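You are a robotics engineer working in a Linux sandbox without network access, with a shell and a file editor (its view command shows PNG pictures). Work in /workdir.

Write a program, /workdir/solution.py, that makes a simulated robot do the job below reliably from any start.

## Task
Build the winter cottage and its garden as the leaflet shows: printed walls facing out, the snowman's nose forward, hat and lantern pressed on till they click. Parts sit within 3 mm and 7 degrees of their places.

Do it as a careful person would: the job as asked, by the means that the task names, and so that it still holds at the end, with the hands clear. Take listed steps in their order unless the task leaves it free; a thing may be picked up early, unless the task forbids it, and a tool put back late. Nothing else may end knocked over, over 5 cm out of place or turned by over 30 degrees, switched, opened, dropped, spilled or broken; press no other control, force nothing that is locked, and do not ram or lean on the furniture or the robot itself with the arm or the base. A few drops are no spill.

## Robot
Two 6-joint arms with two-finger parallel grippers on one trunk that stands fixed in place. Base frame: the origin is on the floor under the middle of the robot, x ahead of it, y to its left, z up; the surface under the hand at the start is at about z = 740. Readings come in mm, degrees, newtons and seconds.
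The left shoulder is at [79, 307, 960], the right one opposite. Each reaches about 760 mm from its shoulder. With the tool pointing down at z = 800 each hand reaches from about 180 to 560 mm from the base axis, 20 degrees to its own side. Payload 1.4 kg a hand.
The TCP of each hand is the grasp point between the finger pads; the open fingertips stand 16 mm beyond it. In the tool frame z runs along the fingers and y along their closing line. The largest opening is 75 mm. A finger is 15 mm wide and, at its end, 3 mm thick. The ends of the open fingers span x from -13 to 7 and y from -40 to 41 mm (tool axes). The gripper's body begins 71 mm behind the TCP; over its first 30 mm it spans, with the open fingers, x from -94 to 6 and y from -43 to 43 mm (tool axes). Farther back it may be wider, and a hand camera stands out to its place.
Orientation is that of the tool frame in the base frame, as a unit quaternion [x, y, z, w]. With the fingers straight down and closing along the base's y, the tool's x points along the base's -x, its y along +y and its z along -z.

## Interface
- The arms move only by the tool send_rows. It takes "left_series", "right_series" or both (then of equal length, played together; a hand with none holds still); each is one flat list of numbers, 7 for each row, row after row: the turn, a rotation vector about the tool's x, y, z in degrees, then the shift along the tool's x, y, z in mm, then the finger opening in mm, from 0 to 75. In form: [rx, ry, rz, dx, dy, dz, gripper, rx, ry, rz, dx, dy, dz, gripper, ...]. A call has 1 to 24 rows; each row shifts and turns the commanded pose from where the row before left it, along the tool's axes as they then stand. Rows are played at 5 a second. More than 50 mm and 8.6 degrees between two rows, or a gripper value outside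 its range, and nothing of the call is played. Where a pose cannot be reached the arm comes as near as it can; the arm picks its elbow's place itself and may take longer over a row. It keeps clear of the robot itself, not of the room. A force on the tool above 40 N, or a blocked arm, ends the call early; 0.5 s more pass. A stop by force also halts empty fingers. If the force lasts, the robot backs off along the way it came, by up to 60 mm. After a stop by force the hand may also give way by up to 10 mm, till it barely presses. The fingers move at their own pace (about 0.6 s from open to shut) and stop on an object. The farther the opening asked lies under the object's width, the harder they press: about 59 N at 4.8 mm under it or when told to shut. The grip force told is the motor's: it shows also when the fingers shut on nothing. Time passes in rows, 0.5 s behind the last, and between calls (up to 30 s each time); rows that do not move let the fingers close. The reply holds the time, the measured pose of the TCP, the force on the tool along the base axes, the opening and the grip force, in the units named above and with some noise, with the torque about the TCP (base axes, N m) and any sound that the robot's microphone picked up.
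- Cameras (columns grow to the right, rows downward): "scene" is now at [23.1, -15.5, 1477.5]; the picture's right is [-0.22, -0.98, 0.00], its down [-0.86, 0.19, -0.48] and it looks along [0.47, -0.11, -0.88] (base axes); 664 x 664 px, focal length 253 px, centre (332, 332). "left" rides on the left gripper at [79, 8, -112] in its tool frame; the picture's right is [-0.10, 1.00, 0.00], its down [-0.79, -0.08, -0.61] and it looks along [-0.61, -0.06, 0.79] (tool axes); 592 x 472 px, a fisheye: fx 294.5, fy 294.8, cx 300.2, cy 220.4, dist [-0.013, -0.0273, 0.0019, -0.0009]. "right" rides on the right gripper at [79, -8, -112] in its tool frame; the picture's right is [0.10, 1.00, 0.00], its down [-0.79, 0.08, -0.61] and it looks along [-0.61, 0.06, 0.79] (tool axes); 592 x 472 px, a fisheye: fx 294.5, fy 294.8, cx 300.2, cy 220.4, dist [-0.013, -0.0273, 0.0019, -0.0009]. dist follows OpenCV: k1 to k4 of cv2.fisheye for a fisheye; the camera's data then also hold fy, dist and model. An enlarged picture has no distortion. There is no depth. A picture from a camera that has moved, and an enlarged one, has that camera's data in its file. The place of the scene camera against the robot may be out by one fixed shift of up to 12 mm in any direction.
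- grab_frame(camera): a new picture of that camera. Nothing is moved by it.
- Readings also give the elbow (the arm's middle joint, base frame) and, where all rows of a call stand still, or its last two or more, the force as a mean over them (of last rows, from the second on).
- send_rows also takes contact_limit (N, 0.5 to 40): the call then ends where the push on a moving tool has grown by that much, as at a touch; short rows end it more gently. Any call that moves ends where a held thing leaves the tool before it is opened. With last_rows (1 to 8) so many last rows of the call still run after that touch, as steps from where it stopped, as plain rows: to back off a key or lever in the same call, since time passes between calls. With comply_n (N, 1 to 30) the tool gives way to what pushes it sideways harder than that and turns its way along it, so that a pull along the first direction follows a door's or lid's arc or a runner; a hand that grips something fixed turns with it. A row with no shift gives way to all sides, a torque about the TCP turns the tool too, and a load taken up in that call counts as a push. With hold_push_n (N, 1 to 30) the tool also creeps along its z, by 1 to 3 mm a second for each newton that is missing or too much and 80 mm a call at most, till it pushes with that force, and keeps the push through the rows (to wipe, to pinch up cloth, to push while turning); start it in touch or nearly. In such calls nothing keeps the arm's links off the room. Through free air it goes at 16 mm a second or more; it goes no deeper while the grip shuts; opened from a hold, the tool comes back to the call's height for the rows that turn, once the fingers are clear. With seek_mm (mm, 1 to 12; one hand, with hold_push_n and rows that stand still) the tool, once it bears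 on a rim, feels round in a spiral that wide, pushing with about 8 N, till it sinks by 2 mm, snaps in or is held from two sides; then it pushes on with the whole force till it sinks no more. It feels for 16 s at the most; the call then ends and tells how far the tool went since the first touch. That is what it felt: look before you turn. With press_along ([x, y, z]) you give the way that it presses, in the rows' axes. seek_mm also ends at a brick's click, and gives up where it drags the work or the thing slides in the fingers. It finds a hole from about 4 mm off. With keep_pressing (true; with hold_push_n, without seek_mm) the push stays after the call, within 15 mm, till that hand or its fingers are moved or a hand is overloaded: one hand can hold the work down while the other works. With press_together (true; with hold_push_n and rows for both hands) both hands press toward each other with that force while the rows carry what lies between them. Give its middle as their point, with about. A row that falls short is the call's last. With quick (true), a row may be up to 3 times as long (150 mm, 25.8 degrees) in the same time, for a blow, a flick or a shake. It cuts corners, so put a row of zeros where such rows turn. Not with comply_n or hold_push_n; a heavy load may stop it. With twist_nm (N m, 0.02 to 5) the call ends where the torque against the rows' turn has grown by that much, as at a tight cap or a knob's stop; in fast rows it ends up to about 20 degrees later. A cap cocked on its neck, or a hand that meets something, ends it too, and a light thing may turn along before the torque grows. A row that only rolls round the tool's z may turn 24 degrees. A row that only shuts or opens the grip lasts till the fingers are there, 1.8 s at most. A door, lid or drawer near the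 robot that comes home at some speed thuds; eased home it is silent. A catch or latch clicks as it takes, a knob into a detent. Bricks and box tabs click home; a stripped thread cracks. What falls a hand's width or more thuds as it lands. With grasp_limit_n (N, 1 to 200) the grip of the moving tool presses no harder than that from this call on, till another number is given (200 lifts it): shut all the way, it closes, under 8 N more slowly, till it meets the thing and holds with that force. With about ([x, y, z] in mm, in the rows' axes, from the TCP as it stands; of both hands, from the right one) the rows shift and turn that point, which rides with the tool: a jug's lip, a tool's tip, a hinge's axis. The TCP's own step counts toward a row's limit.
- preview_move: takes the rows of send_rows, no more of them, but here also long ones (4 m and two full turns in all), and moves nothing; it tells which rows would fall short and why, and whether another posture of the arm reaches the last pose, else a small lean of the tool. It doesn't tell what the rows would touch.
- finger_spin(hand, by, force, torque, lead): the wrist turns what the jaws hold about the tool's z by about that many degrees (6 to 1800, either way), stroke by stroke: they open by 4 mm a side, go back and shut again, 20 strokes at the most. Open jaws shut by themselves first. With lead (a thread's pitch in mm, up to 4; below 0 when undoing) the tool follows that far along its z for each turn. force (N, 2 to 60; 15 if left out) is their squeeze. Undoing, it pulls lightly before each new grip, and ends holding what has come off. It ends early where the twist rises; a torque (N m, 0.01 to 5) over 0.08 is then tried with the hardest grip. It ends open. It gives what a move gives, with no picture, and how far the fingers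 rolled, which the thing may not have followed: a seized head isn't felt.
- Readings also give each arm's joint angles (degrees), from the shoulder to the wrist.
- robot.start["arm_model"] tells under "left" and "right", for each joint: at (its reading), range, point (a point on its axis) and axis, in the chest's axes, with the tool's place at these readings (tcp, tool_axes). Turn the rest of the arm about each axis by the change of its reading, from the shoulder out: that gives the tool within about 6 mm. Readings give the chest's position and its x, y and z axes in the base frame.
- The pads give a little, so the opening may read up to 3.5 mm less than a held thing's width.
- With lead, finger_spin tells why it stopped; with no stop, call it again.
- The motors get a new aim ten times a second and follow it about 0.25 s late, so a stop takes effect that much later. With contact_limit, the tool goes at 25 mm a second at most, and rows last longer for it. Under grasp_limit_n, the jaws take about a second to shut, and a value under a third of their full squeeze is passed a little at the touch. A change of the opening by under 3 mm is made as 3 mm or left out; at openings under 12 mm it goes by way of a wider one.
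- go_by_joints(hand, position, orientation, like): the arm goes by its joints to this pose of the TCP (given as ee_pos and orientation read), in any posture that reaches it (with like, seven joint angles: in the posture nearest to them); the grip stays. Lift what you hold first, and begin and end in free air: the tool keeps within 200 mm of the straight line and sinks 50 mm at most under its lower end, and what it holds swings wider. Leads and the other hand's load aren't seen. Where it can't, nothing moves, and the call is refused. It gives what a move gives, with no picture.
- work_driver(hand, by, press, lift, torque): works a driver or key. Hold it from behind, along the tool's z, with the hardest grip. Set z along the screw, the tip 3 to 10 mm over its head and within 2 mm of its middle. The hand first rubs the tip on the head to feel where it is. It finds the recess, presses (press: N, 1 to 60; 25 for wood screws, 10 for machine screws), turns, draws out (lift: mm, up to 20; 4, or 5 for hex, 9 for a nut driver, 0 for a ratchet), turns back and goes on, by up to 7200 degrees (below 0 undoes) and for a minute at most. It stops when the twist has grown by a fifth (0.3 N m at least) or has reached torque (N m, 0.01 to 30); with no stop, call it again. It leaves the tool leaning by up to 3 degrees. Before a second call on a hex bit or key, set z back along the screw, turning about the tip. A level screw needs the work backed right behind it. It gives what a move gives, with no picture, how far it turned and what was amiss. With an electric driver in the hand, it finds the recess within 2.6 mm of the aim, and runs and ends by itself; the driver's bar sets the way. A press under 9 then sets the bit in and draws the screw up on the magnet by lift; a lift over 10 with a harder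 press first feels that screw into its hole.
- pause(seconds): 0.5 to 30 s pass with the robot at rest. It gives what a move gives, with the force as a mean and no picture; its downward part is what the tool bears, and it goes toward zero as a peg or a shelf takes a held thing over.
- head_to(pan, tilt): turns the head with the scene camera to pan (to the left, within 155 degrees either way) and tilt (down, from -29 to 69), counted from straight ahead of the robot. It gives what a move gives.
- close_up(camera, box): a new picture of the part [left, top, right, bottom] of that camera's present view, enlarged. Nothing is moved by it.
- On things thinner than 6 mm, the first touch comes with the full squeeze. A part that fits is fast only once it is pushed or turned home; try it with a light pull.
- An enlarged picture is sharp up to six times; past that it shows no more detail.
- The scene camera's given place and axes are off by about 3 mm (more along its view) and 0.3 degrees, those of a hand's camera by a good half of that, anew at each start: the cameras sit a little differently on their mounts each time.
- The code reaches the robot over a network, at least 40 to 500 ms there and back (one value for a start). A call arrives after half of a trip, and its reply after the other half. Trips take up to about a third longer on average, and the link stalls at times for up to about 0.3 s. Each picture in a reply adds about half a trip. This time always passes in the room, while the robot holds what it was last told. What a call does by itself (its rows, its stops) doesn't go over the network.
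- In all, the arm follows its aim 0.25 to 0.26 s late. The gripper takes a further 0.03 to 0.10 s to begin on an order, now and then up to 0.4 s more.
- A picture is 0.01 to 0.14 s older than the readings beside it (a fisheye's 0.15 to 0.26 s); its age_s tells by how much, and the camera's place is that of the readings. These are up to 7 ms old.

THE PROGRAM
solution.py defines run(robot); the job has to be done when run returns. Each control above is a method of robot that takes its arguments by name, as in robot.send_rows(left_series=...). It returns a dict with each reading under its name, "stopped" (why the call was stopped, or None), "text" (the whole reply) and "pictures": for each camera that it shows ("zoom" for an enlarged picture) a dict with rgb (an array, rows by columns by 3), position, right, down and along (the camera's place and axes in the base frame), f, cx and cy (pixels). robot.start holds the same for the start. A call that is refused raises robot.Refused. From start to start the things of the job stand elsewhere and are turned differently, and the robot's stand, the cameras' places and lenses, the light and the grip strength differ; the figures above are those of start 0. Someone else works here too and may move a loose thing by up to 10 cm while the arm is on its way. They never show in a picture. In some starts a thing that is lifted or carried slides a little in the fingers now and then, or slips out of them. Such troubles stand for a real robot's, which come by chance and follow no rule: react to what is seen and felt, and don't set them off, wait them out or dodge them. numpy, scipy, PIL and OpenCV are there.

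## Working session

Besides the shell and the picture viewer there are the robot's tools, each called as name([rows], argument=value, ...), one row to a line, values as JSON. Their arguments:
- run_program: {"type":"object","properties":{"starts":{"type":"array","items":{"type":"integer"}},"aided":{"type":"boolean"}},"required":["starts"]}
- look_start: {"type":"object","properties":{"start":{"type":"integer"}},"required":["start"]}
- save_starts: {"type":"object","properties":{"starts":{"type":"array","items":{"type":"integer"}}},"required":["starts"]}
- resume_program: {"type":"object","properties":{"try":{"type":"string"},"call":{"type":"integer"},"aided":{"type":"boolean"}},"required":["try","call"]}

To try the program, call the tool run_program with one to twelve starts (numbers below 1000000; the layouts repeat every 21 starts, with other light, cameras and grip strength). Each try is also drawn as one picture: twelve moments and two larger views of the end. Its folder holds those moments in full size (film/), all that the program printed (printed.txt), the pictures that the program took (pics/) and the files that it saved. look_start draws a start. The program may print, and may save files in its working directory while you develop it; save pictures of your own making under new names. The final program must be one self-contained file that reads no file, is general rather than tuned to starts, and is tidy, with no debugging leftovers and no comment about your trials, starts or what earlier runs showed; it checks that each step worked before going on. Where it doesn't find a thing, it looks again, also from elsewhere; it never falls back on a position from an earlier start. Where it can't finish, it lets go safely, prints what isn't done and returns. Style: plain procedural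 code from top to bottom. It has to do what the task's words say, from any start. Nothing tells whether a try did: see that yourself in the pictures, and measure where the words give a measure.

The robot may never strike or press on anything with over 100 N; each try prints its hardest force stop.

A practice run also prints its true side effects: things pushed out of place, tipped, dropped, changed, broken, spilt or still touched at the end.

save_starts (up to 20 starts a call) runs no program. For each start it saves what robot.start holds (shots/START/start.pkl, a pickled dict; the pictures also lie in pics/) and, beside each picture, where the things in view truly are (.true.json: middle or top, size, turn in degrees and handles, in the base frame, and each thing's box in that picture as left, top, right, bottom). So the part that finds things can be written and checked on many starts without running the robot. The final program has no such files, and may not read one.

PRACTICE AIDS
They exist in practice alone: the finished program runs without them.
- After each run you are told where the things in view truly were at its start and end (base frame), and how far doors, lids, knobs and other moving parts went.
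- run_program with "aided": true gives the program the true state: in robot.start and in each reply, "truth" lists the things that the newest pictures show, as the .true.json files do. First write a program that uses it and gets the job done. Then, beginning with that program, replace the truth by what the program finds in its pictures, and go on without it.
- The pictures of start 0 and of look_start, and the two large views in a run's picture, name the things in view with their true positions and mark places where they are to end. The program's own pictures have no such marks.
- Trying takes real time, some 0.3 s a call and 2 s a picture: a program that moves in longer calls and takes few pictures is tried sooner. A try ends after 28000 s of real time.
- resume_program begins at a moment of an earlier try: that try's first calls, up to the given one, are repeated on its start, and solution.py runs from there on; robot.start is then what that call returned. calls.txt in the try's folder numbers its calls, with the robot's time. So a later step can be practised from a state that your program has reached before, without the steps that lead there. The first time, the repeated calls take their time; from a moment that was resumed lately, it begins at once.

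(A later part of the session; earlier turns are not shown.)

```bash
cd /workdir/dev; cat room.py; cat act.py
```

```text
# ---------------------------------------------------------------- room for the hand

MAP_CORNER, MAP_SIZE = np.array([0, -750]), (950, 1450)
CLOUDS = {}
PLATE = whole([solid(box(-120, 164, -432, 432, 789, 860))], [], [], None, [])  # it carries the arms


def hand_cloud(hand, opening):
    """Points all over the hand and wrist, in the tool's axes."""
    key = hand, int(np.ceil(opening / 2))
    if key not in CLOUDS:
        pieces = [piece["corners"] for piece in hand_shape(hand, 2 * key[1])["solids"]]
        pieces += [np.vstack([ring(r, z, 8, (89, 11 * SIDE[hand])) for r, z in ball(18, -123, -141, -105)]),
                   np.vstack([ring(42, z, 8, (-44, 0)) for z in (-205, -145)])]
        CLOUDS[key] = np.vstack([np.vstack([corners, surface_points(corners, 5 if corners[:, 2].max() > 0 else 10)[:, :3]])
                                 for corners in pieces])
    return CLOUDS[key]


def placed(poses, cloud):
    return cloud @ poses[:, :3, :3].transpose(0, 2, 1) + poses[:, None, :3, 3]


def at_trunk(points, margin, plate_only=False):
    """Whether any of each row of points lies at the plate that carries the arms, under it, or at their shoulders."""
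    x, y, z = np.moveaxis(points, -1, 0)
    plate = (x < 164 + margin) & (np.abs(y) < 432 + margin) & (z < 860 + margin) & (z > (789 - margin) * plate_only)
    return (plate | (np.hypot(x - 72, np.abs(y) - 300) < 54 + margin) & (z > 850) & (z < 1020)).any(-1)


def meets_trunk(arm, poses, cloud, leeway=0, plate_only=False):
    """Whether the hand at each pose is too near the robot's body, either truly or as its motors read it."""
    points = placed(poses, cloud)
    meets = at_trunk(points, -2 - leeway, plate_only)
    for k in np.nonzero(at_trunk(points, 40) & ~meets)[0]:
        read = forward(arm["hand"], joints_for(arm, poses[k]) - arm["errors"][OFFSETS])
        meets[k] = at_trunk(apply(read, cloud), 10 - 1.5 * leeway, plate_only)
    return meets


def laden_cloud(cell, arm, opening):
    """Points all over the hand and what it holds, in the tool's axes."""
    cloud = hand_cloud(arm["hand"], max(arm["width"], opening))
    if arm["holds"]:
        thing = cell["things"][arm["holds"]]
        cloud = np.vstack([cloud, apply(thing["grip"], thing["form"]["skin"][::2, :3])])
    return cloud


def off_trunk(cell, arm, T):
    """The tool pose T, drawn forward as far as it takes to have the hand out from under the plate."""
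    poses = np.array([pose(None, (x, 0, 0)) @ T for x in range(0, 49, 4)])
    return poses[meets_trunk(arm, poses, laden_cloud(cell, arm, arm["opening"])[::2], 1).argmin()]


def relief(thing):
    """The top of a thing in mm over the table, on a grid of 1 mm: (where it lies on the map, heights)."""
    if thing.get("relief") is None or thing["relief"][0] is not thing["T"]:
        corners = apply(thing["T"], thing["form"]["corners"])[:, :2] - MAP_CORNER
        low = np.clip(corners.min(0), 0, MAP_SIZE).astype(int)
        high = np.clip(corners.max(0) + 2, 0, MAP_SIZE).astype(int)
        x, y = np.meshgrid(*(np.arange(a, b, dtype=np.float32) + c for a, b, c in zip(low, high, MAP_CORNER)), indexing="ij")
        heights = np.zeros(x.shape, np.float32)
        for piece in thing["form"]["solids"]:
            normals = piece["normals"] @ thing["T"][:3, :3].T
            top, bottom = np.full(x.shape, np.inf), np.full(x.shape, -np.inf)
            for (nx, ny, nz), offset in zip(normals, piece["offsets"] - normals @ thing["T"][:3, 3] - 0.3):
                z = -(nx * x + ny * y + offset) / (nz if abs(nz) > 1e-6 else 1e-6)
                top, bottom = (np.minimum(top, z), bottom) if nz > -1e-6 else (top, np.maximum(bottom, z))
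            heights = np.maximum(heights, np.where(top >= bottom, top - TABLE, 0))
        thing["relief"] = thing["T"], np.s_[low[0]:high[0], low[1]:high[1]], heights.clip(0, 235).round().astype(np.uint8)
    return thing["relief"][1:]


def height_map(cell, but=()):
    """The height of everything over the table; the neighbours' things at both sides count as a low wall."""
    heights = np.zeros(MAP_SIZE, np.uint8)
    if "band" in cell:
        heights[:, :int(cell["band"][0] - MAP_CORNER[1])] = heights[:, int(cell["band"][1] - MAP_CORNER[1]):] = 38
    for thing in standing(cell, but).values():
        where, top = relief(thing)
        heights[where] = np.maximum(heights[where], top)
    return heights


def widened(heights, by):
    return cv2.dilate(heights, cv2.getStructuringElement(cv2.MORPH_ELLIPSE, (2 * by + 1,) * 2))


def height_at(heights, points):
    i, j = (np.clip(points[..., k] - MAP_CORNER[k] + 0.5, 0, MAP_SIZE[k] - 1).astype(np.int32) for k in (0, 1))
    return heights[i, j] + np.float32(TABLE)


def room_maps(cell, but=()):
    """Height maps with a growing gap kept round the parts; the first must never be entered."""
    heights = height_map(cell, but)
    boards = height_map(cell, [name for name in cell["things"] if name not in BOARDS])
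    parts = np.where(heights > boards, heights, 0)
    return np.stack([np.maximum(widened(boards, gap), np.where(widened(parts, gap) > 0, widened(parts, gap) + gap, 0))
                     for gap in (2, 4, 7, 11)], -1)


def strain(arm, poses, leeway=0):
    """How awkward these tool poses are for the arm; infinite where it doesn't reach them with room to spare."""
    places = wrist_place(arm["hand"], inv(stand(arm)) @ poses)
    q = joints_at(places) - arm["errors"][OFFSETS]
    spare = np.minimum(q - JOINT_RANGE[:, 0], JOINT_RANGE[:, 1] - q) - (3, 3, 3, 9, 12, 5)
    spare[:, 0] = np.minimum(spare[:, 0], 2 * (82 - q[:, 0]))
    spare[:, 2] = REACH - np.hypot(places[:, 1], np.maximum(np.abs(places[:, 2]), places[:, 2] + 15))
    cost = np.exp(-spare.clip(0) / 12) @ (3, 3, 10, 3, 3, 3) + ((q[:, 4] - 90) / 60) ** 2 + 0.3 * (q[:, 5] / 90) ** 2
    return np.where((spare > -leeway * np.array([1, 1, 4, 2, 2, 1])).all(1) & (places[:, 1] > 90 - 5 * leeway), cost, np.inf)


def blindness(arm, poses, maps):
    """For each tool pose, the share of the camera's view of the fingers that something stands in."""
    targets = np.array([(0, 0, 12), (25, 0, 12), (-25, 0, 12), (0, 25, 12), (0, -25, 12)])
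    lines = np.linspace(0.65 * targets + 0.35 * arm["seat"][:3, 3], arm["seat"][:3, 3], 10, axis=1)
    points = placed(poses, lines.reshape(-1, 3)).reshape(len(poses), *lines.shape)
    return ((height_at(maps[..., 0], points) > points[..., 2]).any(2) | at_trunk(points, 10, True)).mean(1)


def pose_costs(arm, poses, opening, maps, leeway=0):
    """The cost of having the open hand at each pose, having come from above.

    Leeway eases the margins of a plan, and lets a hand that leans toward the trunk reach under the plate.
    """
    cost = strain(arm, poses, leeway)
    cloud = hand_cloud(arm["hand"], opening).astype(np.float32)
    for group in np.array_split(np.nonzero(np.isfinite(cost))[0], 1 + len(cost) // 400):
        points = placed(poses[group].astype(np.float32), cloud)
        inside = height_at(maps, points) + 0.5 - 0.7 * leeway > points[..., 2:]
        swinging, inside = inside[:, cloud[:, 2] < -35].any(1), inside.any(1)
        cost[group] += np.where(inside[:, 0], np.inf, inside[:, 1:] @ (3, 1.5, 0.5) + swinging[:, 1:3] @ (7, 1.5))
        group = group[~inside[:, 0]]
        cost[group] += 10 * blindness(arm, poses[group], maps) ** 2
        group = group[meets_trunk(arm, poses[group], cloud[::4], leeway)]
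        slips_under = (leeway > 0) & (poses[group, 0, 2] < -0.45) & ~meets_trunk(arm, poses[group], cloud[::2], leeway, True)
        cost[group] += np.where(slips_under, 3 + 20 * np.abs(poses[group, 0, 1]), np.inf)
    return cost


# ---------------------------------------------------------------- taking and setting down

DEPTHS = {"tea light": RECESS_DEPTH, "roof": 6, "snowman head": 24, "hat": 7, "lantern": 6}  # how far each goes in
CLICKED = ("hat", "lantern")
PINNED = ("snowman head",) + CLICKED
GUESSES = [(0, 0), (0, 0), (0.9, 0), (-0.9, 0), (0, 0.8), (0, -0.8), (0, 0), (1.7, 0), (-1.7, 0), (0.8, 0.8),
           (-0.8, -0.8), (0.8, -0.8), (-0.8, 0.8), (0, 0)]
HOVER = 4.0


def load_of(cell, arm):
    return cell["things"][arm["holds"]]


def load_pose(cell, arm):
    return tool_pose(arm) @ load_of(cell, arm)["grip"]


def roomy_opening(cell, arm, name, tool, width, least):
    """How far the fingers can be opened round a part of this width, with the tool at this pose."""
    maps, openings = room_maps(cell, [name]), np.minimum(width + np.arange(least, 18, 3), 75)
    costs = [pose_costs(arm, tool[None], opening, maps, 2)[0] - 0.1 * opening for opening in openings]
    return float(openings[np.argmin(costs)])


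def over_part(cell, arm, thing, tool, gap, least):
    """The tool's pose, lifted till the fingertips clear a part by the gap."""
    top = apply(thing["T"], thing["form"]["corners"])[:, 2].max()
    return off_trunk(cell, arm, lifted(tool, max(top + gap - apply(tool, (0, 0, 16))[2], least)))


def lined_up(kind, grip, planned, pad):
    """A part's pose in the hand once the pads have lined it up; planned is the tool's pose in the part's axes."""
    pinch = np.array([0, 0, pad])
    if kind not in BALLS:
        grip = shifted(grip, pinch, np.hstack([0, 0, 0, np.cross(grip[:3, :3] @ planned[:3, 1], (0, 1, 0))]))
    return pose(None, (0, -apply(grip @ planned, pinch)[1], 0)) @ grip


def grasp(cell, name, arm, tool):
    """Looks at a part from above and grips it. Tells whether the hand then holds it."""
    thing, before = cell["things"][name], cell["things"][name]["T"]
    planned = inv(before) @ tool
    _, pad, width, squeeze = hold_of(thing["kind"], planned)
    arm["opening"] = opening = roomy_opening(cell, arm, name, tool, width, 11)
    park(cell, arm)
    if not travel(cell, arm, over_part(cell, arm, thing, tool, 10, 35)) or not sight_part(cell, arm, name):
        if thing["T"] is None or thing["on"] or apart(thing, before, thing["T"])[1] < 5:
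            thing["failed takes"].append((arm["hand"], tool))
        return False
    tool = thing["T"] @ planned
    if not np.isfinite(pose_costs(arm, tool[None], opening - 4, room_maps(cell, [name]), 3)[0]):
        say("NO ROOM", name)
        thing["failed takes"].append((arm["hand"], tool))
        return False
    start = tool_pose(arm)
    high = start[2, 3] - tool[2, 3]
    over = off_trunk(cell, arm, lifted(tool, high - 6))
    follow(cell, arm, np.vstack([between(start, over, eased(0)), between(over, tool, eased(high / 14))]))
    within, limit = (1.8, 5) if thing["kind"] in FLAT + ("roof",) else (1.3, 4)
    if inch(cell, arm, tool, (0, 0, pad), within, per_degree=0.5) < limit:
        got = set_fingers(cell, arm, 0, grasp_limit_n=squeeze)
        say("gripped", name, got, DEV["last"][arm["hand"] + "_grip_force"])
        if max(1.3, 0.98 * width - 3.3 - len(thing["failed takes"])) < got < width + 3.5:
            grip = lined_up(thing["kind"], inv(tool_pose(arm)) @ thing["T"], planned, pad)
            haunts = [(thing["on"], inv(cell["things"][thing["on"]]["T"]) @ thing["T"])] if thing["on"] else []
            thing.update(grip=grip, gripped=grip, pad=pad, width=width, trim=np.zeros(3), touches=0, showed=0, slid=False,
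                         haunts=haunts, on=arm["hand"])
            arm["holds"] = name
            return True
        set_fingers(cell, arm, opening)
    say("MISSED", name)
    thing["failed takes"].append((arm["hand"], tool))
    glide(cell, arm, off_trunk(cell, arm, lifted(tool_pose(arm), high)), 10)
    return False


def take(cell, name, arm, tool):
    """Grips a part and lifts it. Tells whether the hand then holds it."""
    if grasp(cell, name, arm, tool):
        glide(cell, arm, off_trunk(cell, arm, lifted(tool_pose(arm), 18)), 6)
    return arm["holds"] is not None


def nearest_likeness(cell, arm, on, place):
    """A place, turned to where the hand can best set its load down, and the cost of that."""
    thing = load_of(cell, arm)
    places = place @ likenesses(thing["kind"])
    tools = pose_on(cell, on, places) @ inv(thing["grip"])
    maps, opening = room_maps(cell), min(thing["width"] + 7, 75)
    costs = np.min([pose_costs(arm, tools, opening, maps), 15 + pose_costs(arm, tools, opening - 3, maps, 3),
                    50 + strain(arm, tools, 3)], 0)
    return places[costs.argmin()], costs.min()


def clear_rise(cell, form, goal):
    """How far over its goal a part is clear of everything."""
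    points = apply(goal, form["skin"][:, :3])
    return (height_at(widened(height_map(cell), 4), points) - points[:, 2]).max()


def learn_touch(cell, arm, high):
    """The held part has landed so many mm too early: it lies lower in the hand, mostly along the line of sight."""
    thing, ray = load_of(cell, arm), load_pose(cell, arm)[:3, 3] - camera_pose(arm)[:3, 3]
    way = 1.7 * ray * ray[2] / (ray @ ray) + (0, 0, 0.16)
    thing["touches"] += 1
    step = -high * tool_pose(arm)[:3, :3].T @ way / (thing["touches"] * way[2] + 0.36)
    thing.update(trim=thing["trim"] + step, grip=pose(None, step) @ thing["grip"])
    say("touch %.1f trim" % high, thing["trim"].round(1))


def look_at_both(cell, arm, on, place, closely=True, wary=False):
    """Finds a place against the camera and, closely, the held part in the hand. Returns the place's pose, or None."""
    thing, goal = load_of(cell, arm), pose_on(cell, on, place)
    views = [hand_view(cell, arm)]
    if closely:
        views.append(hand_view(cell, arm, np.vstack([around(thing["form"], T, 4) for T in (goal, load_pose(cell, arm))])))
    if on is None:
        sight_boards(cell, arm, views[0], goal[:3, 3])
    elif not sight_board(cell, arm, views, on if on in BOARDS else "base", goal[:3, 3]):
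        return None
    elif closely and on not in BOARDS:
        found = sight_thing(cell, arm, views[1], on, cell["things"][on]["T"], spread((0.4, 0.4, 0.1), (0.1, 0.1, 0.01)))
        cell["things"][on]["T"] = found["T"]
    if closely:
        sight_load(cell, arm, dict(views[1], T=camera_pose(arm)), wary)
    return pose_on(cell, on, place)


def goal_axes(cell, arm, goal):
    """The pose of the part's leading end at its goal, with y along the fingers' closing line and z up."""
    thing = load_of(cell, arm)
    across = (goal @ inv(thing["grip"]))[:3, 1] * (1, 1, 0)
    if thing["kind"] in FLAT:
        across = goal[:3, 1] * np.copysign(1, across @ goal[:3, 1] + 0.3)
    across /= np.linalg.norm(across)
    end = (0, 0, -PEG_DEPTH if thing["kind"] in FLAT else 0)
    return pose(np.stack([np.cross(across, (0, 0, 1)), across, (0, 0, 1)], 1), apply(goal, end))


def off_goal(cell, arm, goal):
    """How far the held part's leading end is from its goal: along, across, up."""
    axes = goal_axes(cell, arm, goal)
    return (inv(axes) @ load_pose(cell, arm) @ inv(goal) @ axes)[:3, 3]


def tool_for(cell, arm, goal, row):
    """The tool's pose, and the part's leading end in its axes, for a row.

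    A row tells that end's place (along, across and up from its goal), and may add the part's tilt and roll.
    """
    axes, row = goal_axes(cell, arm, goal), np.hstack([row, 0, 0])
    tool = inv(axes) @ goal @ inv(load_of(cell, arm)["grip"])
    return axes @ pose(turn("y", row[3]) @ turn("x", row[4]), row[:3]) @ tool, inv(tool)[:3, 3]


def steer(cell, arm, goal, *stops):
    """Moves the held part from stop to stop: (row, steps to take, push in N by then). Returns where it then is."""
    poses, pushes = [tool_pose(arm)], [np.zeros(3)]
    for row, count, push in stops:
        T, spot = tool_for(cell, arm, goal, row)
        poses += list(between(poses[-1], T, np.arange(1, count + 1) / count, spot))
        pushes += list(np.linspace(pushes[-1], push, count + 1)[1:])
    follow(cell, arm, poses[1:], np.array(pushes[1:]) @ goal_axes(cell, arm, goal)[:3, :3].T, spot)
    off = off_goal(cell, arm, goal)
    say("steer to", np.round(stops[-1][0], 1), "off", off.round(1), DEV["last"][arm["hand"] + "_contact_force"], arm["width"])
    return off


def hover(cell, arm, goal, row):
    """Glides to where the shoulder alone will lower the held part to this row."""
    T, spot = tool_for(cell, arm, goal, row)
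    glide(cell, arm, stand(arm) @ forward(arm["hand"], on_arc(arm, joints_for(arm, T), spot, HOVER)), 6)


def dip(cell, arm, goal, row, within):
    """Lines the hovering part up over this row, and lowers it till it lands or is a little past it.

    Returns where it then is, or None if the arm doesn't get it there.
    """
    T, spot = tool_for(cell, arm, goal, row)
    if inch(cell, arm, T, spot, within, HOVER, 0.35 if load_of(cell, arm)["kind"] in FLAT else 0.16) > 6:
        say("NO DIP")
        return None
    q, high = link_angles(arm), off_goal(cell, arm, goal)[2] - row[2] + 2
    play(cell, arm, [on_arc(arm, q, spot, -high * share) for share in (0.2, 0.45, 0.7, 1)],
         np.outer((0, 0, 0, 0.7), (0, 0, -1)), spot)
    say("dip to", np.round(row, 1), "off", off_goal(cell, arm, goal).round(1))
    return off_goal(cell, arm, goal)


def pass_gables(cell, arm, goal):
    """Lowers a side wall between the gables, one corner first. Tells whether it got between them."""
    for attempt, s in enumerate(slants(cell, arm, goal, [(-3 * s, 0, 60, 6 * s) for s in (1, -1)])[:, 3].tolist() * 3):
        s, back = np.sign(s), 3 + attempt // 2
        hover(cell, arm, goal, (-back * s, 0, 65, 6 * s))
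        if dip(cell, arm, goal, (-back * s, 0, 65, 6 * s), 1.0) is None:
            continue
        off = steer(cell, arm, goal, ((-back * s, 0, 60, 6 * s), 2, (0, 0, 0)), ((0.3 * s, 0, 60, 6 * s), 3, (0.3 * s, 0, 0)),
                    ((0.6 * s, 0, 53, 3.5 * s), 4, (0.3 * s, 0, 0)), ((0, 0, 47, 1.5 * s), 2, (0, 0, -0.5)))
        if off[2] < 52:
            steer(cell, arm, goal, ((0, 0, 22), 5, (0, 0, 0)))
            return True
        steer(cell, arm, goal, ((off[0], off[1], 70, 3 * s), 4, (0, 0, 0)))
    return False


def slants(cell, arm, goal, rows):
    """Those of these rows that leave the hand most room, the best first."""
    tools = np.array([tool_for(cell, arm, goal, row)[0] for row in rows])
    costs = pose_costs(arm, tools, arm["width"], room_maps(cell), 2)
    order = np.argsort(costs, kind="stable")
    return np.array(rows, float)[order[costs[order] <= costs.min() + 4]]


def first_touch(cell, arm, goal, attempt):
    """The row at which a part is to touch: upright over its goal, or aslant and beside it, to be slid in."""
    kind = load_of(cell, arm)["kind"]
    depth = DEPTHS.get(kind, PEG_DEPTH)
    if kind in FLAT:
        tilt, back = (2, 1.2) if kind == "side wall" else (4, 2.5)
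        rows = [(-back * s, -2.2 * side, depth + 0.13 + 0.35 * tilt, tilt * s, -5 * side)
                for s, side in ((1, 1), (-1, -1), (-1, 1), (1, -1))]
    elif kind in PINNED or kind == "roof" or attempt % 3 == 0:
        return np.hstack([GUESSES[attempt if kind in PINNED else attempt // 3], depth, 0, 0])
    else:
        roll = 3.5 if kind == "tea light" else 5
        rows = [(0, -2 * side, depth + 0.9, 0, -roll * side) for side in (1, -1)]
    rows = slants(cell, arm, goal, rows)
    return rows[attempt % len(rows)]


def slide_in(cell, arm, goal, row, depth):
    """Slides a part that stands aslant beside its slot or hole across till it hooks in, then rights it."""
    along, across, rim, tilt, roll = row
    s, side = np.sign(tilt), -np.sign(across)
    return steer(cell, arm, goal, ((along, 1.5 * side, rim - 2, tilt, roll), 5, (0, 2.2 * side, -1.2)),
                 ((along, 0.3 * side, rim - 3.5, tilt, roll), 2, (0, 0.7 * side, -1.5)),
                 ((s, 0, rim - 3.5, tilt, roll / 2), 3, (1.5 * s, 0, -1.2)),
                 ((s, 0, depth - 5), 3, (s, 0, -1.2)), ((0, 0, depth - 6), 2, (0, 0, -1.5)))


def seat(cell, arm, goal, off):
    """Lowers a part that has gone in to the bottom, with a wiggle where it sticks. Returns where it then is."""
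    wiggles = 0
    while wiggles < 2 and np.hypot(*off[:2]) < 8:
        before, (x, y), z = off[2], off[:2] / 2, max(off[2] - 7, -2)
        if before > 7:
            off = steer(cell, arm, goal, ((0, 0, z), 3, (0, 0, -0.5)))
        else:
            off = steer(cell, arm, goal, ((x, y, -2), 3, (0, 0, -2)), ((x, y, -2), 1, (0, 0, -3)))
            if off[2] < 1.5 or arm["holds"] in CLICKED:
                break
        if off[2] > before - 2 or before <= 7:
            ways, z = [(1, 0), (0, 1), (-1, 0), (0, -1), (0.5, 0), (0, 0)], max(off[2] - 5, -2)
            off = steer(cell, arm, goal, *[((x, y, z, x, y), 2, (1.5 * x, 1.5 * y, -3)) for x, y in ways])
            wiggles += 1 + (off[2] < 1.5)
    return off


def press_home(cell, arm, goal):
    """Presses the held part straight down till it clicks; harder only if it stays in line. Tells whether it clicked."""
    for force, astray in ((12, 4.5), (18, 3.5), (25, 3.5)):
        x, y, z = off_goal(cell, arm, goal)
        if arm["snapped"] or np.hypot(x, y) > astray or z < -3.5:
            break
        steer(cell, arm, goal, *[((x / 2, y / 2, -1), count, (0, 0, -push)) for count, push in ((7, force), (2, force), (4, 1))])
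    return arm["snapped"]


def entered(cell, arm, off):
    """Whether the held part has sunk past the rim of its slot or hole, or the tip of its pin."""
    kind = load_of(cell, arm)["kind"]
    return off[2] < DEPTHS.get(kind, PEG_DEPTH) - (3.3 if kind in PINNED else 2.6)


def try_fit(cell, arm, goal, row, depth, first):
    """Sets the hovering part down at this row and feels whether it goes in. Returns where it then is, or None."""
    off = dip(cell, arm, goal, row, 1.0 if row[4] else 0.5)
    if off is None:
        return None
    if not row[4]:
        off = steer(cell, arm, goal, ((off[0], off[1], depth - 6), 3, (0, 0, -1)))
        if not entered(cell, arm, off) and off[2] < depth + 4:
            learn_touch(cell, arm, off[2] - depth + (1.2 if arm["holds"] in PINNED else 0.4))
        return off
    learn_touch(cell, arm, np.clip(off[2] - row[2], -2.5, 4))
    if first and abs(off[2] - row[2]) > 1.5:
        hover(cell, arm, goal, row)
        dip(cell, arm, goal, row, 1.0)
    return slide_in(cell, arm, goal, row, depth)


def insert(cell, arm, on, place):
    """Works the held part into a slot or hole, or onto a pin. Tells whether it went in."""
    kind, goal = load_of(cell, arm)["kind"], pose_on(cell, on, place)
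    depth = DEPTHS.get(kind, PEG_DEPTH)
    if kind == "side wall" and clear_rise(cell, cell["forms"][kind], goal) > 40 and not pass_gables(cell, arm, goal):
        return False
    arm["snapped"], troubles = False, 0
    for attempt in range(len(GUESSES) if kind in PINNED else 8):
        row = first_touch(cell, arm, goal, attempt)
        hover(cell, arm, goal, row)
        goal = look_at_both(cell, arm, on, place, attempt > 0 or kind in PINNED, attempt > 2 and attempt % 2 or troubles)
        if goal is None:
            return False
        off = try_fit(cell, arm, goal, row, depth, attempt == 0)
        if off is None or np.hypot(*off[:2]) > (5.5 if kind in PINNED and entered(cell, arm, off) else 8):
            troubles += 1
        elif entered(cell, arm, off):
            off = seat(cell, arm, goal, off)
            if press_home(cell, arm, goal) if kind in CLICKED else off[2] < min(2.5, 0.45 * depth) and np.hypot(*off[:2]) < 5:
                say("IN", arm["holds"], "attempt", attempt, "high %.1f" % off_goal(cell, arm, goal)[2])
                return True
            troubles += 1 + (kind in CLICKED)
        off = off_goal(cell, arm, goal)
        steer(cell, arm, goal, ((off[0], off[1], depth + 6), 2 + int(abs(depth + 6 - off[2]) / 4), (0, 0, 0)))
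        if troubles > 2:
            break
    return False


def let_go(cell, arm, on, place):
    """Opens the fingers round the part, which now stands in this place, and lifts them clear of it."""
    name, thing = arm["holds"], load_of(cell, arm)
    play(cell, arm, [link_angles(arm)] * 2, np.outer((1, 0), (0, 0, -1)))
    set_fingers(cell, arm, roomy_opening(cell, arm, name, tool_pose(arm), thing["width"], 8))
    thing.update(T=pose_on(cell, on, place), on=on if on in BOARDS or on is None else "base", haunts=[], fallen=False)
    thing["failed takes"], thing["not at"], arm["holds"] = [], [], None
    glide(cell, arm, over_part(cell, arm, thing, tool_pose(arm), 8, 25), 12)


def put(cell, arm, on, place):
    """Carries the held part to a place on a board, a pin or the table, and leaves it there. Tells whether it did."""
    thing = load_of(cell, arm)
    place = nearest_likeness(cell, arm, on, place)[0]
    goal = pose_on(cell, on, place)
    there = travel(cell, arm, lifted(goal, clear_rise(cell, thing["form"], goal) + 11) @ inv(thing["grip"]))
    thing["haunts"] = [(on, place)] if on else []
    done = there and look_at_both(cell, arm, on, place) is not None and (on is None or insert(cell, arm, on, place))
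    if done and on is None:
        hover(cell, arm, goal, (0, 0, 1))
        steer(cell, arm, goal, ((0, 0, -2), 4, (0, 0, -0.5)))
    if done:
        let_go(cell, arm, on, place)
    else:
        say("GAVE UP", arm["holds"])
        at_goal = np.linalg.norm((goal - pose_on(cell, *STEPS[arm["holds"]]))[:3, 3]) < 3
        thing["failed puts" if at_goal else "failed stops"].append((arm["hand"], goal @ inv(thing["grip"])))
    return done


def set_aside(cell, arm):
    """Puts the held part down wherever the hand can."""
    name, thing, maps = arm["holds"], load_of(cell, arm), room_maps(cell)
    stops = stopovers(cell, name, maps)
    costs = [nearest_likeness(cell, arm, on, place)[1] + 4 * (place[2, 2] < 0.99) for on, place in stops]
    for k in np.argsort(costs)[:5]:
        if arm["holds"] and costs[k] < 50:
            put(cell, arm, *stops[k])
    if arm["holds"]:
        say("DUMP", name)
        T = at_rest(thing["form"], load_pose(cell, arm)[:3, :3], TABLE + 1)
        T[:2, 3] = (free_spots(cell, name, maps, 1) or [middle_of(thing)])[0][:2]
        travel(cell, arm, lifted(T, max(0, clear_rise(cell, thing["form"], T))) @ inv(thing["grip"]))
        let_go(cell, arm, None, T)
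        thing.update(last=T, T=None, fallen=True)


def note_drop(cell):
    """Notes where a part has left a hand, and lifts the hand clear. Near a slot or hole the part may have stuck in it."""
    for arm in cell["arms"].values():
        if arm["holds"]:
            thing, last = load_of(cell, arm), load_pose(cell, arm)
            say("LOST", arm["holds"], arm["width"], last[:3, 3])
            haunts = [haunt for haunt in thing["haunts"] if np.linalg.norm((pose_on(cell, *haunt) - last)[:3, 3]) < 30]
            thing.update(last=last, T=None, on=None, haunts=haunts, fallen=True)
            arm["holds"] = None
            glide(cell, arm, off_trunk(cell, arm, lifted(tool_pose(arm), 40)), 12)
```

```bash
cd /workdir/dev; cat plan.py job.py main.py; cat ed.py
```

```text
# ---------------------------------------------------------------- choosing grips

GRIPS = {  # heights on the part where it may be pinched, where along the fingers, its width there, the squeeze (N)
    "tea light": ([13.5], 11, 36, 20), "roof": ([66], 7, 18, 30),
    "window gable": ([55, 68], 4, 3, 40), "door gable": ([55, 68], 4, 3, 40), "side wall": ([42], 4, 3, 40),
    "fence": ([17], 6, 3, 40), "gate post": ([30], 6, 12, 30),
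    "green tree": ([32], 14, 28.4, 22), "teal tree": ([28], 14, 25.4, 22), "gold tree": ([25], 14, 23, 22),
    "snowman body": ([25.5], 9, 28.6, 25), "lamp post": ([23], 11, 10.4, 30),
    "snowman head": ([8.5], 11.5, 22, 25), "hat": ([9.5], 11.5, 14, 40), "lantern": ([4.5], 12, 15, 55)}
END_GRIPS = {"fence": ([15], 9, 68, 40), "lantern": ([10.5], 13, 21, 15)}  # the same, from end to end
FLAT = WALLS + ("fence",)


def likenesses(kind):
    """The turns about its own z that leave a part looking the same."""
    count = 36 if kind in ROUND else {"gate post": 4, "fence": 2, "roof": 2}.get(kind, 1)
    return np.array([pose(turn("z", 360 * k / count)) for k in range(count)])


def hold_of(kind, grip):
    """With the tool at this pose in a part's axes: the heights for it, where along the fingers, the width, the squeeze."""
    by_ends = kind in END_GRIPS and abs(grip[2 if kind in ROUND else 0, 1]) > 0.7
    return (END_GRIPS if by_ends else GRIPS)[kind]


def grips_of(cell, kind):
    """The tool poses in which a part may be held, in the part's axes, and how much each is disliked."""
    if kind not in cell["grips"]:
        spins = range(0, 360 // len(likenesses(kind)), 90 if kind in ("roof", "fence") else 180)
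        leans = range(-75, 76, 5) if kind in FLAT else range(-130, 131, 5)
        if kind == "snowman head":
            spins, leans = (70, 80, 90, 100, 110, 250, 270, 290), leans[::2]
        turns = [(turn("z", spin) @ turn("y", -lean), min((lean / 22) ** 2, 4 + abs(lean) / 22))
                 for spin in spins for lean in leans]
        if kind == "lantern":
            turns += [(turn("z", spin) @ turn("x", roll), 3) for spin in (0, 5) for roll in (90, -90)]
        poses, costs = [], []
        for R, cost in turns:
            R = R @ DOWN
            heights, pad, width, _ = hold_of(kind, R)
            solids = hand_shape("right", width + 3)["solids"]
            by_ends = width != GRIPS[kind][2]
            cost += 6 * by_ends + (6 * (R[1, 0] > 0) + 5 * R[0, 0] ** 2) * (kind == "snowman head")
            for k, height in enumerate(heights):
                grip = pose(R, (0, 0, height) - R @ (2 * (pad > 12.5), 0, pad))
                if (distance_to(solids, apply(inv(grip), cell["forms"][kind]["skin"][:, :3])) > 0).all():
                    poses.append(grip)
                    costs.append(cost + 0.3 * k)
        cell["grips"][kind] = np.array(poses), np.array(costs)
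    return cell["grips"][kind]


def grip_costs(cell, kind, T, gap, maps, failed=(), leeway=0):
    """For each hand and grip, the least cost of holding a part that stands at T, and the tool's pose for it.

    gap: by how much the fingers are to open beyond the part; failed: (hand, tool pose) that didn't work there.
    """
    grips = grips_of(cell, kind)[0]
    poses = T @ likenesses(kind) @ grips[:, None]
    widths = np.array([hold_of(kind, grip)[2] for grip in grips])
    costs = np.zeros((2,) + poses.shape[:2])
    for k, hand in enumerate(SIDE):
        for width in set(widths):
            some = poses[widths == width]
            costs[k, widths == width] = pose_costs(cell["arms"][hand], some.reshape(-1, 4, 4),
                                                   min(width + gap - 1.5 * leeway, 75), maps, leeway).reshape(some.shape[:2])
        for other, tool in failed:
            if other == hand:
                costs[k] += 1 + 5 * np.exp(((poses[..., :3, :3] * tool[:3, :3]).sum((2, 3)) - 3) / 0.3)
    return costs.min(2), poses[np.arange(len(grips)), costs.argmin(2)]


def pose_on(cell, on, place):
    """The pose of a place given in the axes of the thing named, or else of the robot. A pin faces as the base does."""
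    if on is None:
        return place
    T = cell["things"][on]["T"]
    return T @ pose(turn("z", 0 if on in BOARDS else heading(cell["things"]["base"]["T"]) - heading(T))) @ place


def apart(thing, A, B):
    """How far two poses of a part are from each other: at its foot and its middle in mm, and in degrees."""
    alike = A @ likenesses(thing["kind"])
    off = inv(alike[(alike[:, :3, :3] * B[:3, :3]).sum((1, 2)).argmax()]) @ B
    angles = np.degrees(rotvec(off[:3, :3])) * (1, 1, thing["kind"] not in ROUND)
    return np.linalg.norm([off[:3, 3], middle_of(thing, off) - thing["form"]["centre"], angles], axis=1)


def free_spots(cell, name, maps, count):
    """Places on the table, in reach of both hands where possible, with room all round for a part."""
    free = (maps[..., 0] == 0).astype(np.uint8)
    free[:int(cell["front"] - MAP_CORNER[0])] = 0
    points = grid(230, 560, -420, 360, 10, TABLE).reshape(-1, 3)
    room = height_at(cv2.distanceTransform(free, cv2.DIST_L2, 3), points) - TABLE
    room -= 0.8 * cell["things"][name]["form"]["radius"]
    worth = np.where(room > 10, np.minimum(room, 45) - 0.08 * np.hypot(points[:, 0] - 340, points[:, 1]), -np.inf)
    spots = []
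    while len(spots) < count and np.isfinite(worth.max()):
        spots.append(points[worth.argmax()])
        worth[np.linalg.norm(points - spots[-1], axis=1) < 70] = -np.inf
    return spots


def stopovers(cell, name, maps):
    """Where a part may be put down for a new grip: (the board that it then stands in, its place)."""
    form, kind = cell["things"][name]["form"], cell["things"][name]["kind"]
    if kind in FLAT:
        slots = [("base", pose(turn("z", a), (x, y, 0))) for x, y, a in SLOTS.values()]
        slots += [("rack", pose(None, (x, y, 0))) for x, y in RACK_SLOTS]
        return [(on, place @ pose(turn("z", a))) for on, place in slots for a in (0, 180)[:2 // len(likenesses(kind))]
                if height_at(maps[..., 0], apply(pose_on(cell, on, place), grid(-41, 41, 0, 0, 2))).max() < TABLE + 20]
    found = []
    for spot in free_spots(cell, name, maps, 5):
        for a, b in RESTS[kind][2]:
            T = at_rest(form, turn("x", a) @ turn("y", b), TABLE)
            T[:2, 3] -= apply(T, form["centre"])[:2]
            yaws = [0] if kind in ROUND and abs(T[2, 2]) > 0.99 else range(0, 360, 30)
            found += [(None, pose(turn("z", yaw), spot * (1, 1, 0)) @ T) for yaw in yaws]
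    return found


def plan_move(cell, name, later=None, leeway=0):
    """The first leg of the cheapest way to bring a part to its place, with stopovers if need be, or None.

    With later, which is the cell as it will be by then, the part is to wait at its first stopover.
    """
    thing = cell["things"][name]
    kind, maps = thing["kind"], room_maps(cell, [name])
    maps_then = room_maps(later, [name]) if later else maps
    dislike = grips_of(cell, kind)[1]
    take, tools = grip_costs(cell, kind, thing["T"], 11, maps, thing["failed takes"], leeway)
    goal = pose_on(later or cell, *STEPS[name])
    onward = grip_costs(cell, kind, goal, 7, maps_then, thing["failed puts"], leeway)[0] + dislike
    stops, leg, target = [STEPS[name]], onward + (np.inf if later else 0), np.zeros(take.shape, int)
    if (take + leg).min() > 16 and np.isfinite(take).any():
        maps = np.maximum(maps, maps_then)
        stops += stopovers(cell, name, maps)
        poses = [pose_on(cell, *stop) for stop in stops[1:]]
        rests = np.array([grip_costs(cell, kind, T, 11, maps, thing["failed stops"])[0] for T in poses])
        risks = np.array([10 if T[2, 2] > 0.99 else 14 for T in poses])
        for _ in range(3 if poses else 0):
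            through = rests + dislike + ((rests + onward).min((1, 2)) + risks)[:, None, None]
            target = np.where(through.min(0) < leg, through.argmin(0) + 1, target)
            leg, onward = np.minimum(leg, through.min(0)), np.minimum(onward, through.min(0))
    best = np.unravel_index((take + leg).argmin(), take.shape)
    if not np.isfinite((take + leg)[best]):
        return plan_move(cell, name, later, leeway + 1) if leeway < 2 else None
    return {"arm": cell["arms"][list(SIDE)[best[0]]], "tool": tools[best], "stop": stops[target[best]],
            "last leg": target[best] == 0, "cost": (take + leg)[best] + 12 * leeway}


def as_built(cell, name, board=None, T=None):
    """A copy of the cell as it will be when a part's turn comes, and with a board drawn to T."""
    later = dict(cell, things={other: dict(thing) for other, thing in cell["things"].items()})
    if board:
        move_board(later, board, T)
    for other in list(STEPS)[:list(STEPS).index(name)]:
        later["things"][other].update(T=pose_on(later, *STEPS[other]), on="base")
    return later


def plan_drag(cell, board):
    """Where to draw a board if a flat part's place in it is barely in reach; else None."""
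    things, now = cell["things"], cell["things"][board]["T"]
    places = {name: STEPS[name][1] if board == "base" else inv(now) @ thing["T"]
              for name, thing in standing(cell).items() if thing["on"] == "rack"}

    def costs_at(T):
        for name, place in places.items():
            kind, maps = things[name]["kind"], room_maps(as_built(cell, name, board, T), [name])
            for spare in (8, 0):
                costs = grip_costs(cell, kind, pose(None, (spare, 0, 0)) @ T @ place, 11 if board == "rack" else 7, maps)[0]
                cost = (costs + grips_of(cell, kind)[1]).min() + 8 - spare
                if np.isfinite(cost):
                    break
            yield np.clip(cost - 5, 0, 30)

    costs = list(costs_at(now))
    if max(costs, default=0) < 5:
        return None
    members = [other for other, thing in things.items() if other == board or thing["on"] == board]
    others = widened(height_map(cell, members), 3)
    boards = widened(height_map(cell, [other for other in things if other == board or other not in BOARDS]), 3)
    choices = [(sum(costs) - 2, None)]
    for back in (15, 28, 40):
        for angle in (0, -10, 10, -19, 19):
            T = pose(None, (-back, 0, 0)) @ things[board]["home"] @ pose(turn("z", angle))
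            outline = apply(T, things[board]["form"]["skin"][:, :3])
            if (height_at(boards, outline) == TABLE).all():
                effort = 0.02 * back + (0.2 if board == "base" else 0.05) * abs(angle)
                choices.append((sum(costs_at(T)) + effort + 3 * (height_at(others, outline) > TABLE).any(), T))
    return min(choices, key=lambda choice: choice[0])[1]


def plan_handle(cell, board, T):
    """By which of its walls, and how held, a board is best drawn to T: (name, arm, tool's pose), or None."""
    choices, arms = [(np.inf, None)], list(cell["arms"].values())
    for name, thing in standing(cell).items():
        if thing["on"] == board and thing["kind"] in WALLS:
            costs, tools = grip_costs(cell, thing["kind"], thing["T"], 11, room_maps(cell, [name]), thing["failed takes"])
            costs += grips_of(cell, thing["kind"])[1]
            costs += [strain(arm, T @ inv(cell["things"][board]["T"]) @ tools[k]) for k, arm in enumerate(arms)]
            k = np.unravel_index(costs.argmin(), costs.shape)
            choices.append((costs[k], (name, arms[k[0]], tools[k])))
    return min(choices, key=lambda choice: choice[0])[1]


def plan_aside(cell, name, board=None, T=None):
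    """The move that puts a loose part aside if it will be hard to take in its turn, or a board is to run into it."""
    thing, later = cell["things"][name], as_built(cell, name, board, T)
    if thing["T"] is None or thing["on"]:
        return None
    then = plan_move(later, name)
    cost = then["cost"] if then else np.inf
    if board and distance_to(cell["forms"][board]["solids"], apply(inv(T) @ thing["T"], thing["form"]["skin"][:, :3])).min() < 4:
        cost = np.inf
    move = plan_move(cell, name, later) if cost > 18 else None
    return move if move and move["cost"] < cost - 3 else None


# ---------------------------------------------------------------- the job

GABLES = ("door gable", "window gable")
NEEDS = {"roof": ("tea light", "side wall 1", "side wall 2") + GABLES, "lantern": ("lamp post",),
         "snowman head": ("snowman body",), "hat": ("snowman head",)}
DRAGS = {"door gable": "rack", "window gable": "base"}  # which board may be drawn nearer before a step
STEP_TIME, JOB_TIME, MOST_STOPS = 450, 2700, 6  # seconds, and stops by force, after which the robot gives up


def handling(work, cell, *details):
    """Does a piece of work with a part in hand. If the part is dropped, that is noted and the result is False."""
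    try:
        return work(cell, *details)
    except Dropped:
        note_drop(cell)
        return False


def carry(cell, name, move):
    """Makes one planned move with a part. Tells whether the part then stands where the move was to end."""
    arm = move["arm"]
    say("plan", name, arm["hand"], "goal" if move["last leg"] else move["stop"][0], round(move["cost"], 1),
        inverse(arm["hand"], move["tool"]).round())
    done = take(cell, name, arm, move["tool"]) and put(cell, arm, *move["stop"])
    if arm["holds"]:
        set_aside(cell, arm)
    return done


def clear_the_way(cell, board=None, T=None):
    """Puts those loose parts aside that would be hard to take in their turn, or that a board would run into."""
    for name in LOOSE:
        for _ in range(3):
            move = plan_aside(cell, name, board, T)
            if move is None or handling(carry, cell, name, move):
                break
            if cell["things"][name]["T"] is None:
                search(cell, name)


def drag(cell, board, T, name, arm, tool):
    """Grips a wall that stands in a board, and draws the board to T by it."""
    things = cell["things"]
    say("DRAG", board, name, arm["hand"], (T - things[board]["T"])[:2, 3], heading(inv(things[board]["T"]) @ T))
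    if grasp(cell, name, arm, tool):
        start, before = tool_pose(arm), things[board]["T"]
        slot = inv(before) @ things[name]["T"]
        poses = between(start, T @ inv(before) @ start, eased(10))
        way = (poses[-1] - start)[:3, 3]
        pull = (5 if board == "base" else 2) * way / max(np.linalg.norm(way), 10)
        follow(cell, arm, poses, np.outer(np.minimum(np.arange(len(poses)) / 4, 1), pull))
        move_board(cell, board, tool_pose(arm) @ inv(start) @ before)
        let_go(cell, arm, board, slot)
        if not sight_board(cell, arm, [hand_view(cell, arm)], board, things[board]["T"][:3, 3]):
            find_board_again(cell, board)
        say("dragged", (things[board]["T"] - T)[:2, 3], heading(inv(T) @ things[board]["T"]))


def draw_near(cell, board):
    """Draws a board a little nearer if its far slots are barely in reach."""
    T = plan_drag(cell, board)
    if T is None:
        return
    clear_the_way(cell, board, T)
    for _ in range(4):
        handle, off = plan_handle(cell, board, T), inv(cell["things"][board]["T"]) @ T
        if handle is None or np.linalg.norm(off[:3, 3]) < 7 and abs(heading(off)) < 4:
            return
        handling(drag, cell, board, T, *handle)


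def off_place(cell, name, T):
    return apart(cell["things"][name], pose_on(cell, *STEPS[name]), T)


def in_place(cell, name):
    """Whether a part stands in its slot or hole or on its pin, though it may lean or be turned."""
    thing = cell["things"][name]
    return thing["on"] == "base" and off_place(cell, name, thing["T"])[0] < 3


def inspect(cell, name, within, arm=None):
    """Looks whether a part sits within so many mm of its place; if it seems not to, also from elsewhere."""
    thing, eyes, amiss = cell["things"][name], [], []
    for attempt in range(4):
        if attempt or arm is None:
            arm = look_at_part(cell, name, eyes)
        found = sight_seated(cell, arm, name, *STEPS[name], 1.5) if arm else None
        if found and found["shows"] and found["share"] > 0.5 - 0.03 * attempt:
            _, shift, angle = off_place(cell, name, found["T"])
            clear = np.degrees(np.sqrt(found["cov"][5, 5])) < 2.5
            say("check", name, "shift %.1f angle %.1f" % (shift, angle), clear)
            if name in CLICKED or clear and shift < within and angle < 2.5 + within:
                return True
            amiss += [found["T"]] * bool(clear)
            if len(amiss) == 2:
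                break
    say("BAD", name, len(amiss))
    if amiss:
        thing["T"] = amiss[-1]
    else:
        forget(thing)
    return False


def set_right(cell, name, move):
    """Grips a part that leans or is turned in its place, and rights it there. Tells whether it did."""
    arm, (on, place) = move["arm"], STEPS[name]
    say("ADJUST", name, arm["hand"], round(move["cost"], 1))
    if not grasp(cell, name, arm, move["tool"]):
        return False
    places = place @ likenesses(cell["things"][name]["kind"])
    place = places[(pose_on(cell, on, places) * load_pose(cell, arm))[:, :3, :3].sum((1, 2)).argmax()]
    goal = pose_on(cell, on, place)
    steer(cell, arm, goal, ((0, 0, 1.5), 6, (0, 0, 0)))
    inch(cell, arm, tool_for(cell, arm, goal, (0, 0, 1.5))[0], (0, 0, 0), 1.2, per_degree=0.5)
    let_go(cell, arm, on, place)
    return True


def clock(cell):
    return max(arm["t"] for arm in cell["arms"].values())


def install(cell, name, within):
    """Brings a part to its place, by way of stopovers where need be. Tells whether it is then seen to sit right."""
    thing, end, rightings = cell["things"][name], min(clock(cell) + STEP_TIME, JOB_TIME), 0
    for _ in range(12):
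        if clock(cell) > end or cell["stops"] > MOST_STOPS or rightings == 3 or thing["T"] is None and not search(cell, name):
            break
        foot, shift, angle = off_place(cell, name, thing["T"]) + (np.inf if name in CLICKED else 0)
        if shift < 1.2 and angle < 2.5:
            if inspect(cell, name, within):
                return True
            continue
        move = plan_move(cell, name)
        if move is None:
            say("NO PLAN", name)
            if thing["on"] or thing["not at"]:
                break
            forget(thing)
        elif move["last leg"] and foot < 1.8 and angle < 30:
            rightings += 1
            if handling(set_right, cell, name, move) and inspect(cell, name, within, move["arm"]):
                return True
        elif handling(carry, cell, name, move) and move["last leg"] and inspect(cell, name, within, move["arm"]):
            return True
    return False


def make_sure(cell, name, within=2.1):
    """Installs a part if all that it needs is in place; one that was installed before is looked at again."""
    thing = cell["things"][name]
    if not (thing["done"] and inspect(cell, name, within)):
        thing["done"] = all(in_place(cell, other) for other in NEEDS.get(name, ())) and install(cell, name, within)
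    say("RESULT", name, thing["done"])


def prepare(robot):
    """Surveys the table and learns the arms' errors. Returns all that is known, or None if the kit isn't found."""
    cell = {"robot": robot, "forms": kit_shapes(), "things": {}, "grips": {}, "stops": 0,
            "arms": {hand: new_arm(robot.start, hand) for hand in SIDE}}
    DEV["cell"] = cell
    for arm in cell["arms"].values():
        sync_command(cell, arm)
    for pan, tilt in ((0, 60), (-12, 55), (12, 65), (0, 50)):
        robot.head_to(pan=pan, tilt=tilt)
        if survey(cell):
            break
    else:
        return None
    for arm in cell["arms"].values():
        calibrate(cell, arm)
    say("front", cell["front"], "band", np.round(cell["band"]), [a["errors"][:3].round() for a in cell["arms"].values()])
    for name in LOOSE:
        if not (cell["things"][name]["sure"] or confirm(cell, name)):
            search(cell, name)
    return cell


def do_step(cell, name):
    """Does one step of the leaflet. The gables may lean till the roof is due."""
    if name == "tea light":
        clear_the_way(cell)
    if name in DRAGS:
        draw_near(cell, DRAGS[name])
    for gable in GABLES * (name == "roof"):
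        make_sure(cell, gable)
    make_sure(cell, name, 4.5 if name in GABLES else 2.1)


def guarded(cell, work, name):
    """Does a piece of the job. If it is broken off, the hands put down what they hold."""
    try:
        work(cell, name)
    except (cell["robot"].Refused, ValueError) as trouble:
        say("CRASH", __import__("traceback").format_exc()[-500:])
        print("broken off at the %s: %s" % (name, trouble))
        for arm in cell["arms"].values():
            sync_command(cell, arm)
            if arm["holds"]:
                handling(set_aside, cell, arm)


def run(robot):
    cell = restore(robot, *RESUME) if RESUME else prepare(robot)  # DEV: cell = prepare(robot)
    if cell is None:
        print("not done: anything, as the base, the rack and the holder weren't all found")
        return
    for name in STEPS:
        if cell["things"][name]["done"]: continue  # DEV:
        checkpoint(cell, name)
        guarded(cell, do_step, name)
    checkpoint(cell, "review")
    for name in STEPS:
        if name not in NEEDS["roof"]:
            guarded(cell, make_sure, name)
    park(cell)
    checkpoint(cell, "end")
    missing = [name for name in STEPS if not cell["things"][name]["done"]]
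    print("not done: " + ", ".join(missing) if missing else "every part was seen in its place")
class Ed:
    def __init__(e,f): e.f='/workdir/dev/'+f; e.s=open(e.f).read()
    def rep(e,a,b):
        assert e.s.count(a)==1,(a,e.s.count(a)); e.s=e.s.replace(a,b); e.save()
    def between(e,a,b,new):
        i=e.s.index(a); j=e.s.index(b,i+1) if b else len(e.s); e.s=e.s[:i]+new+e.s[j:]; e.save()
    def save(e): open(e.f,'w').write(e.s)
```

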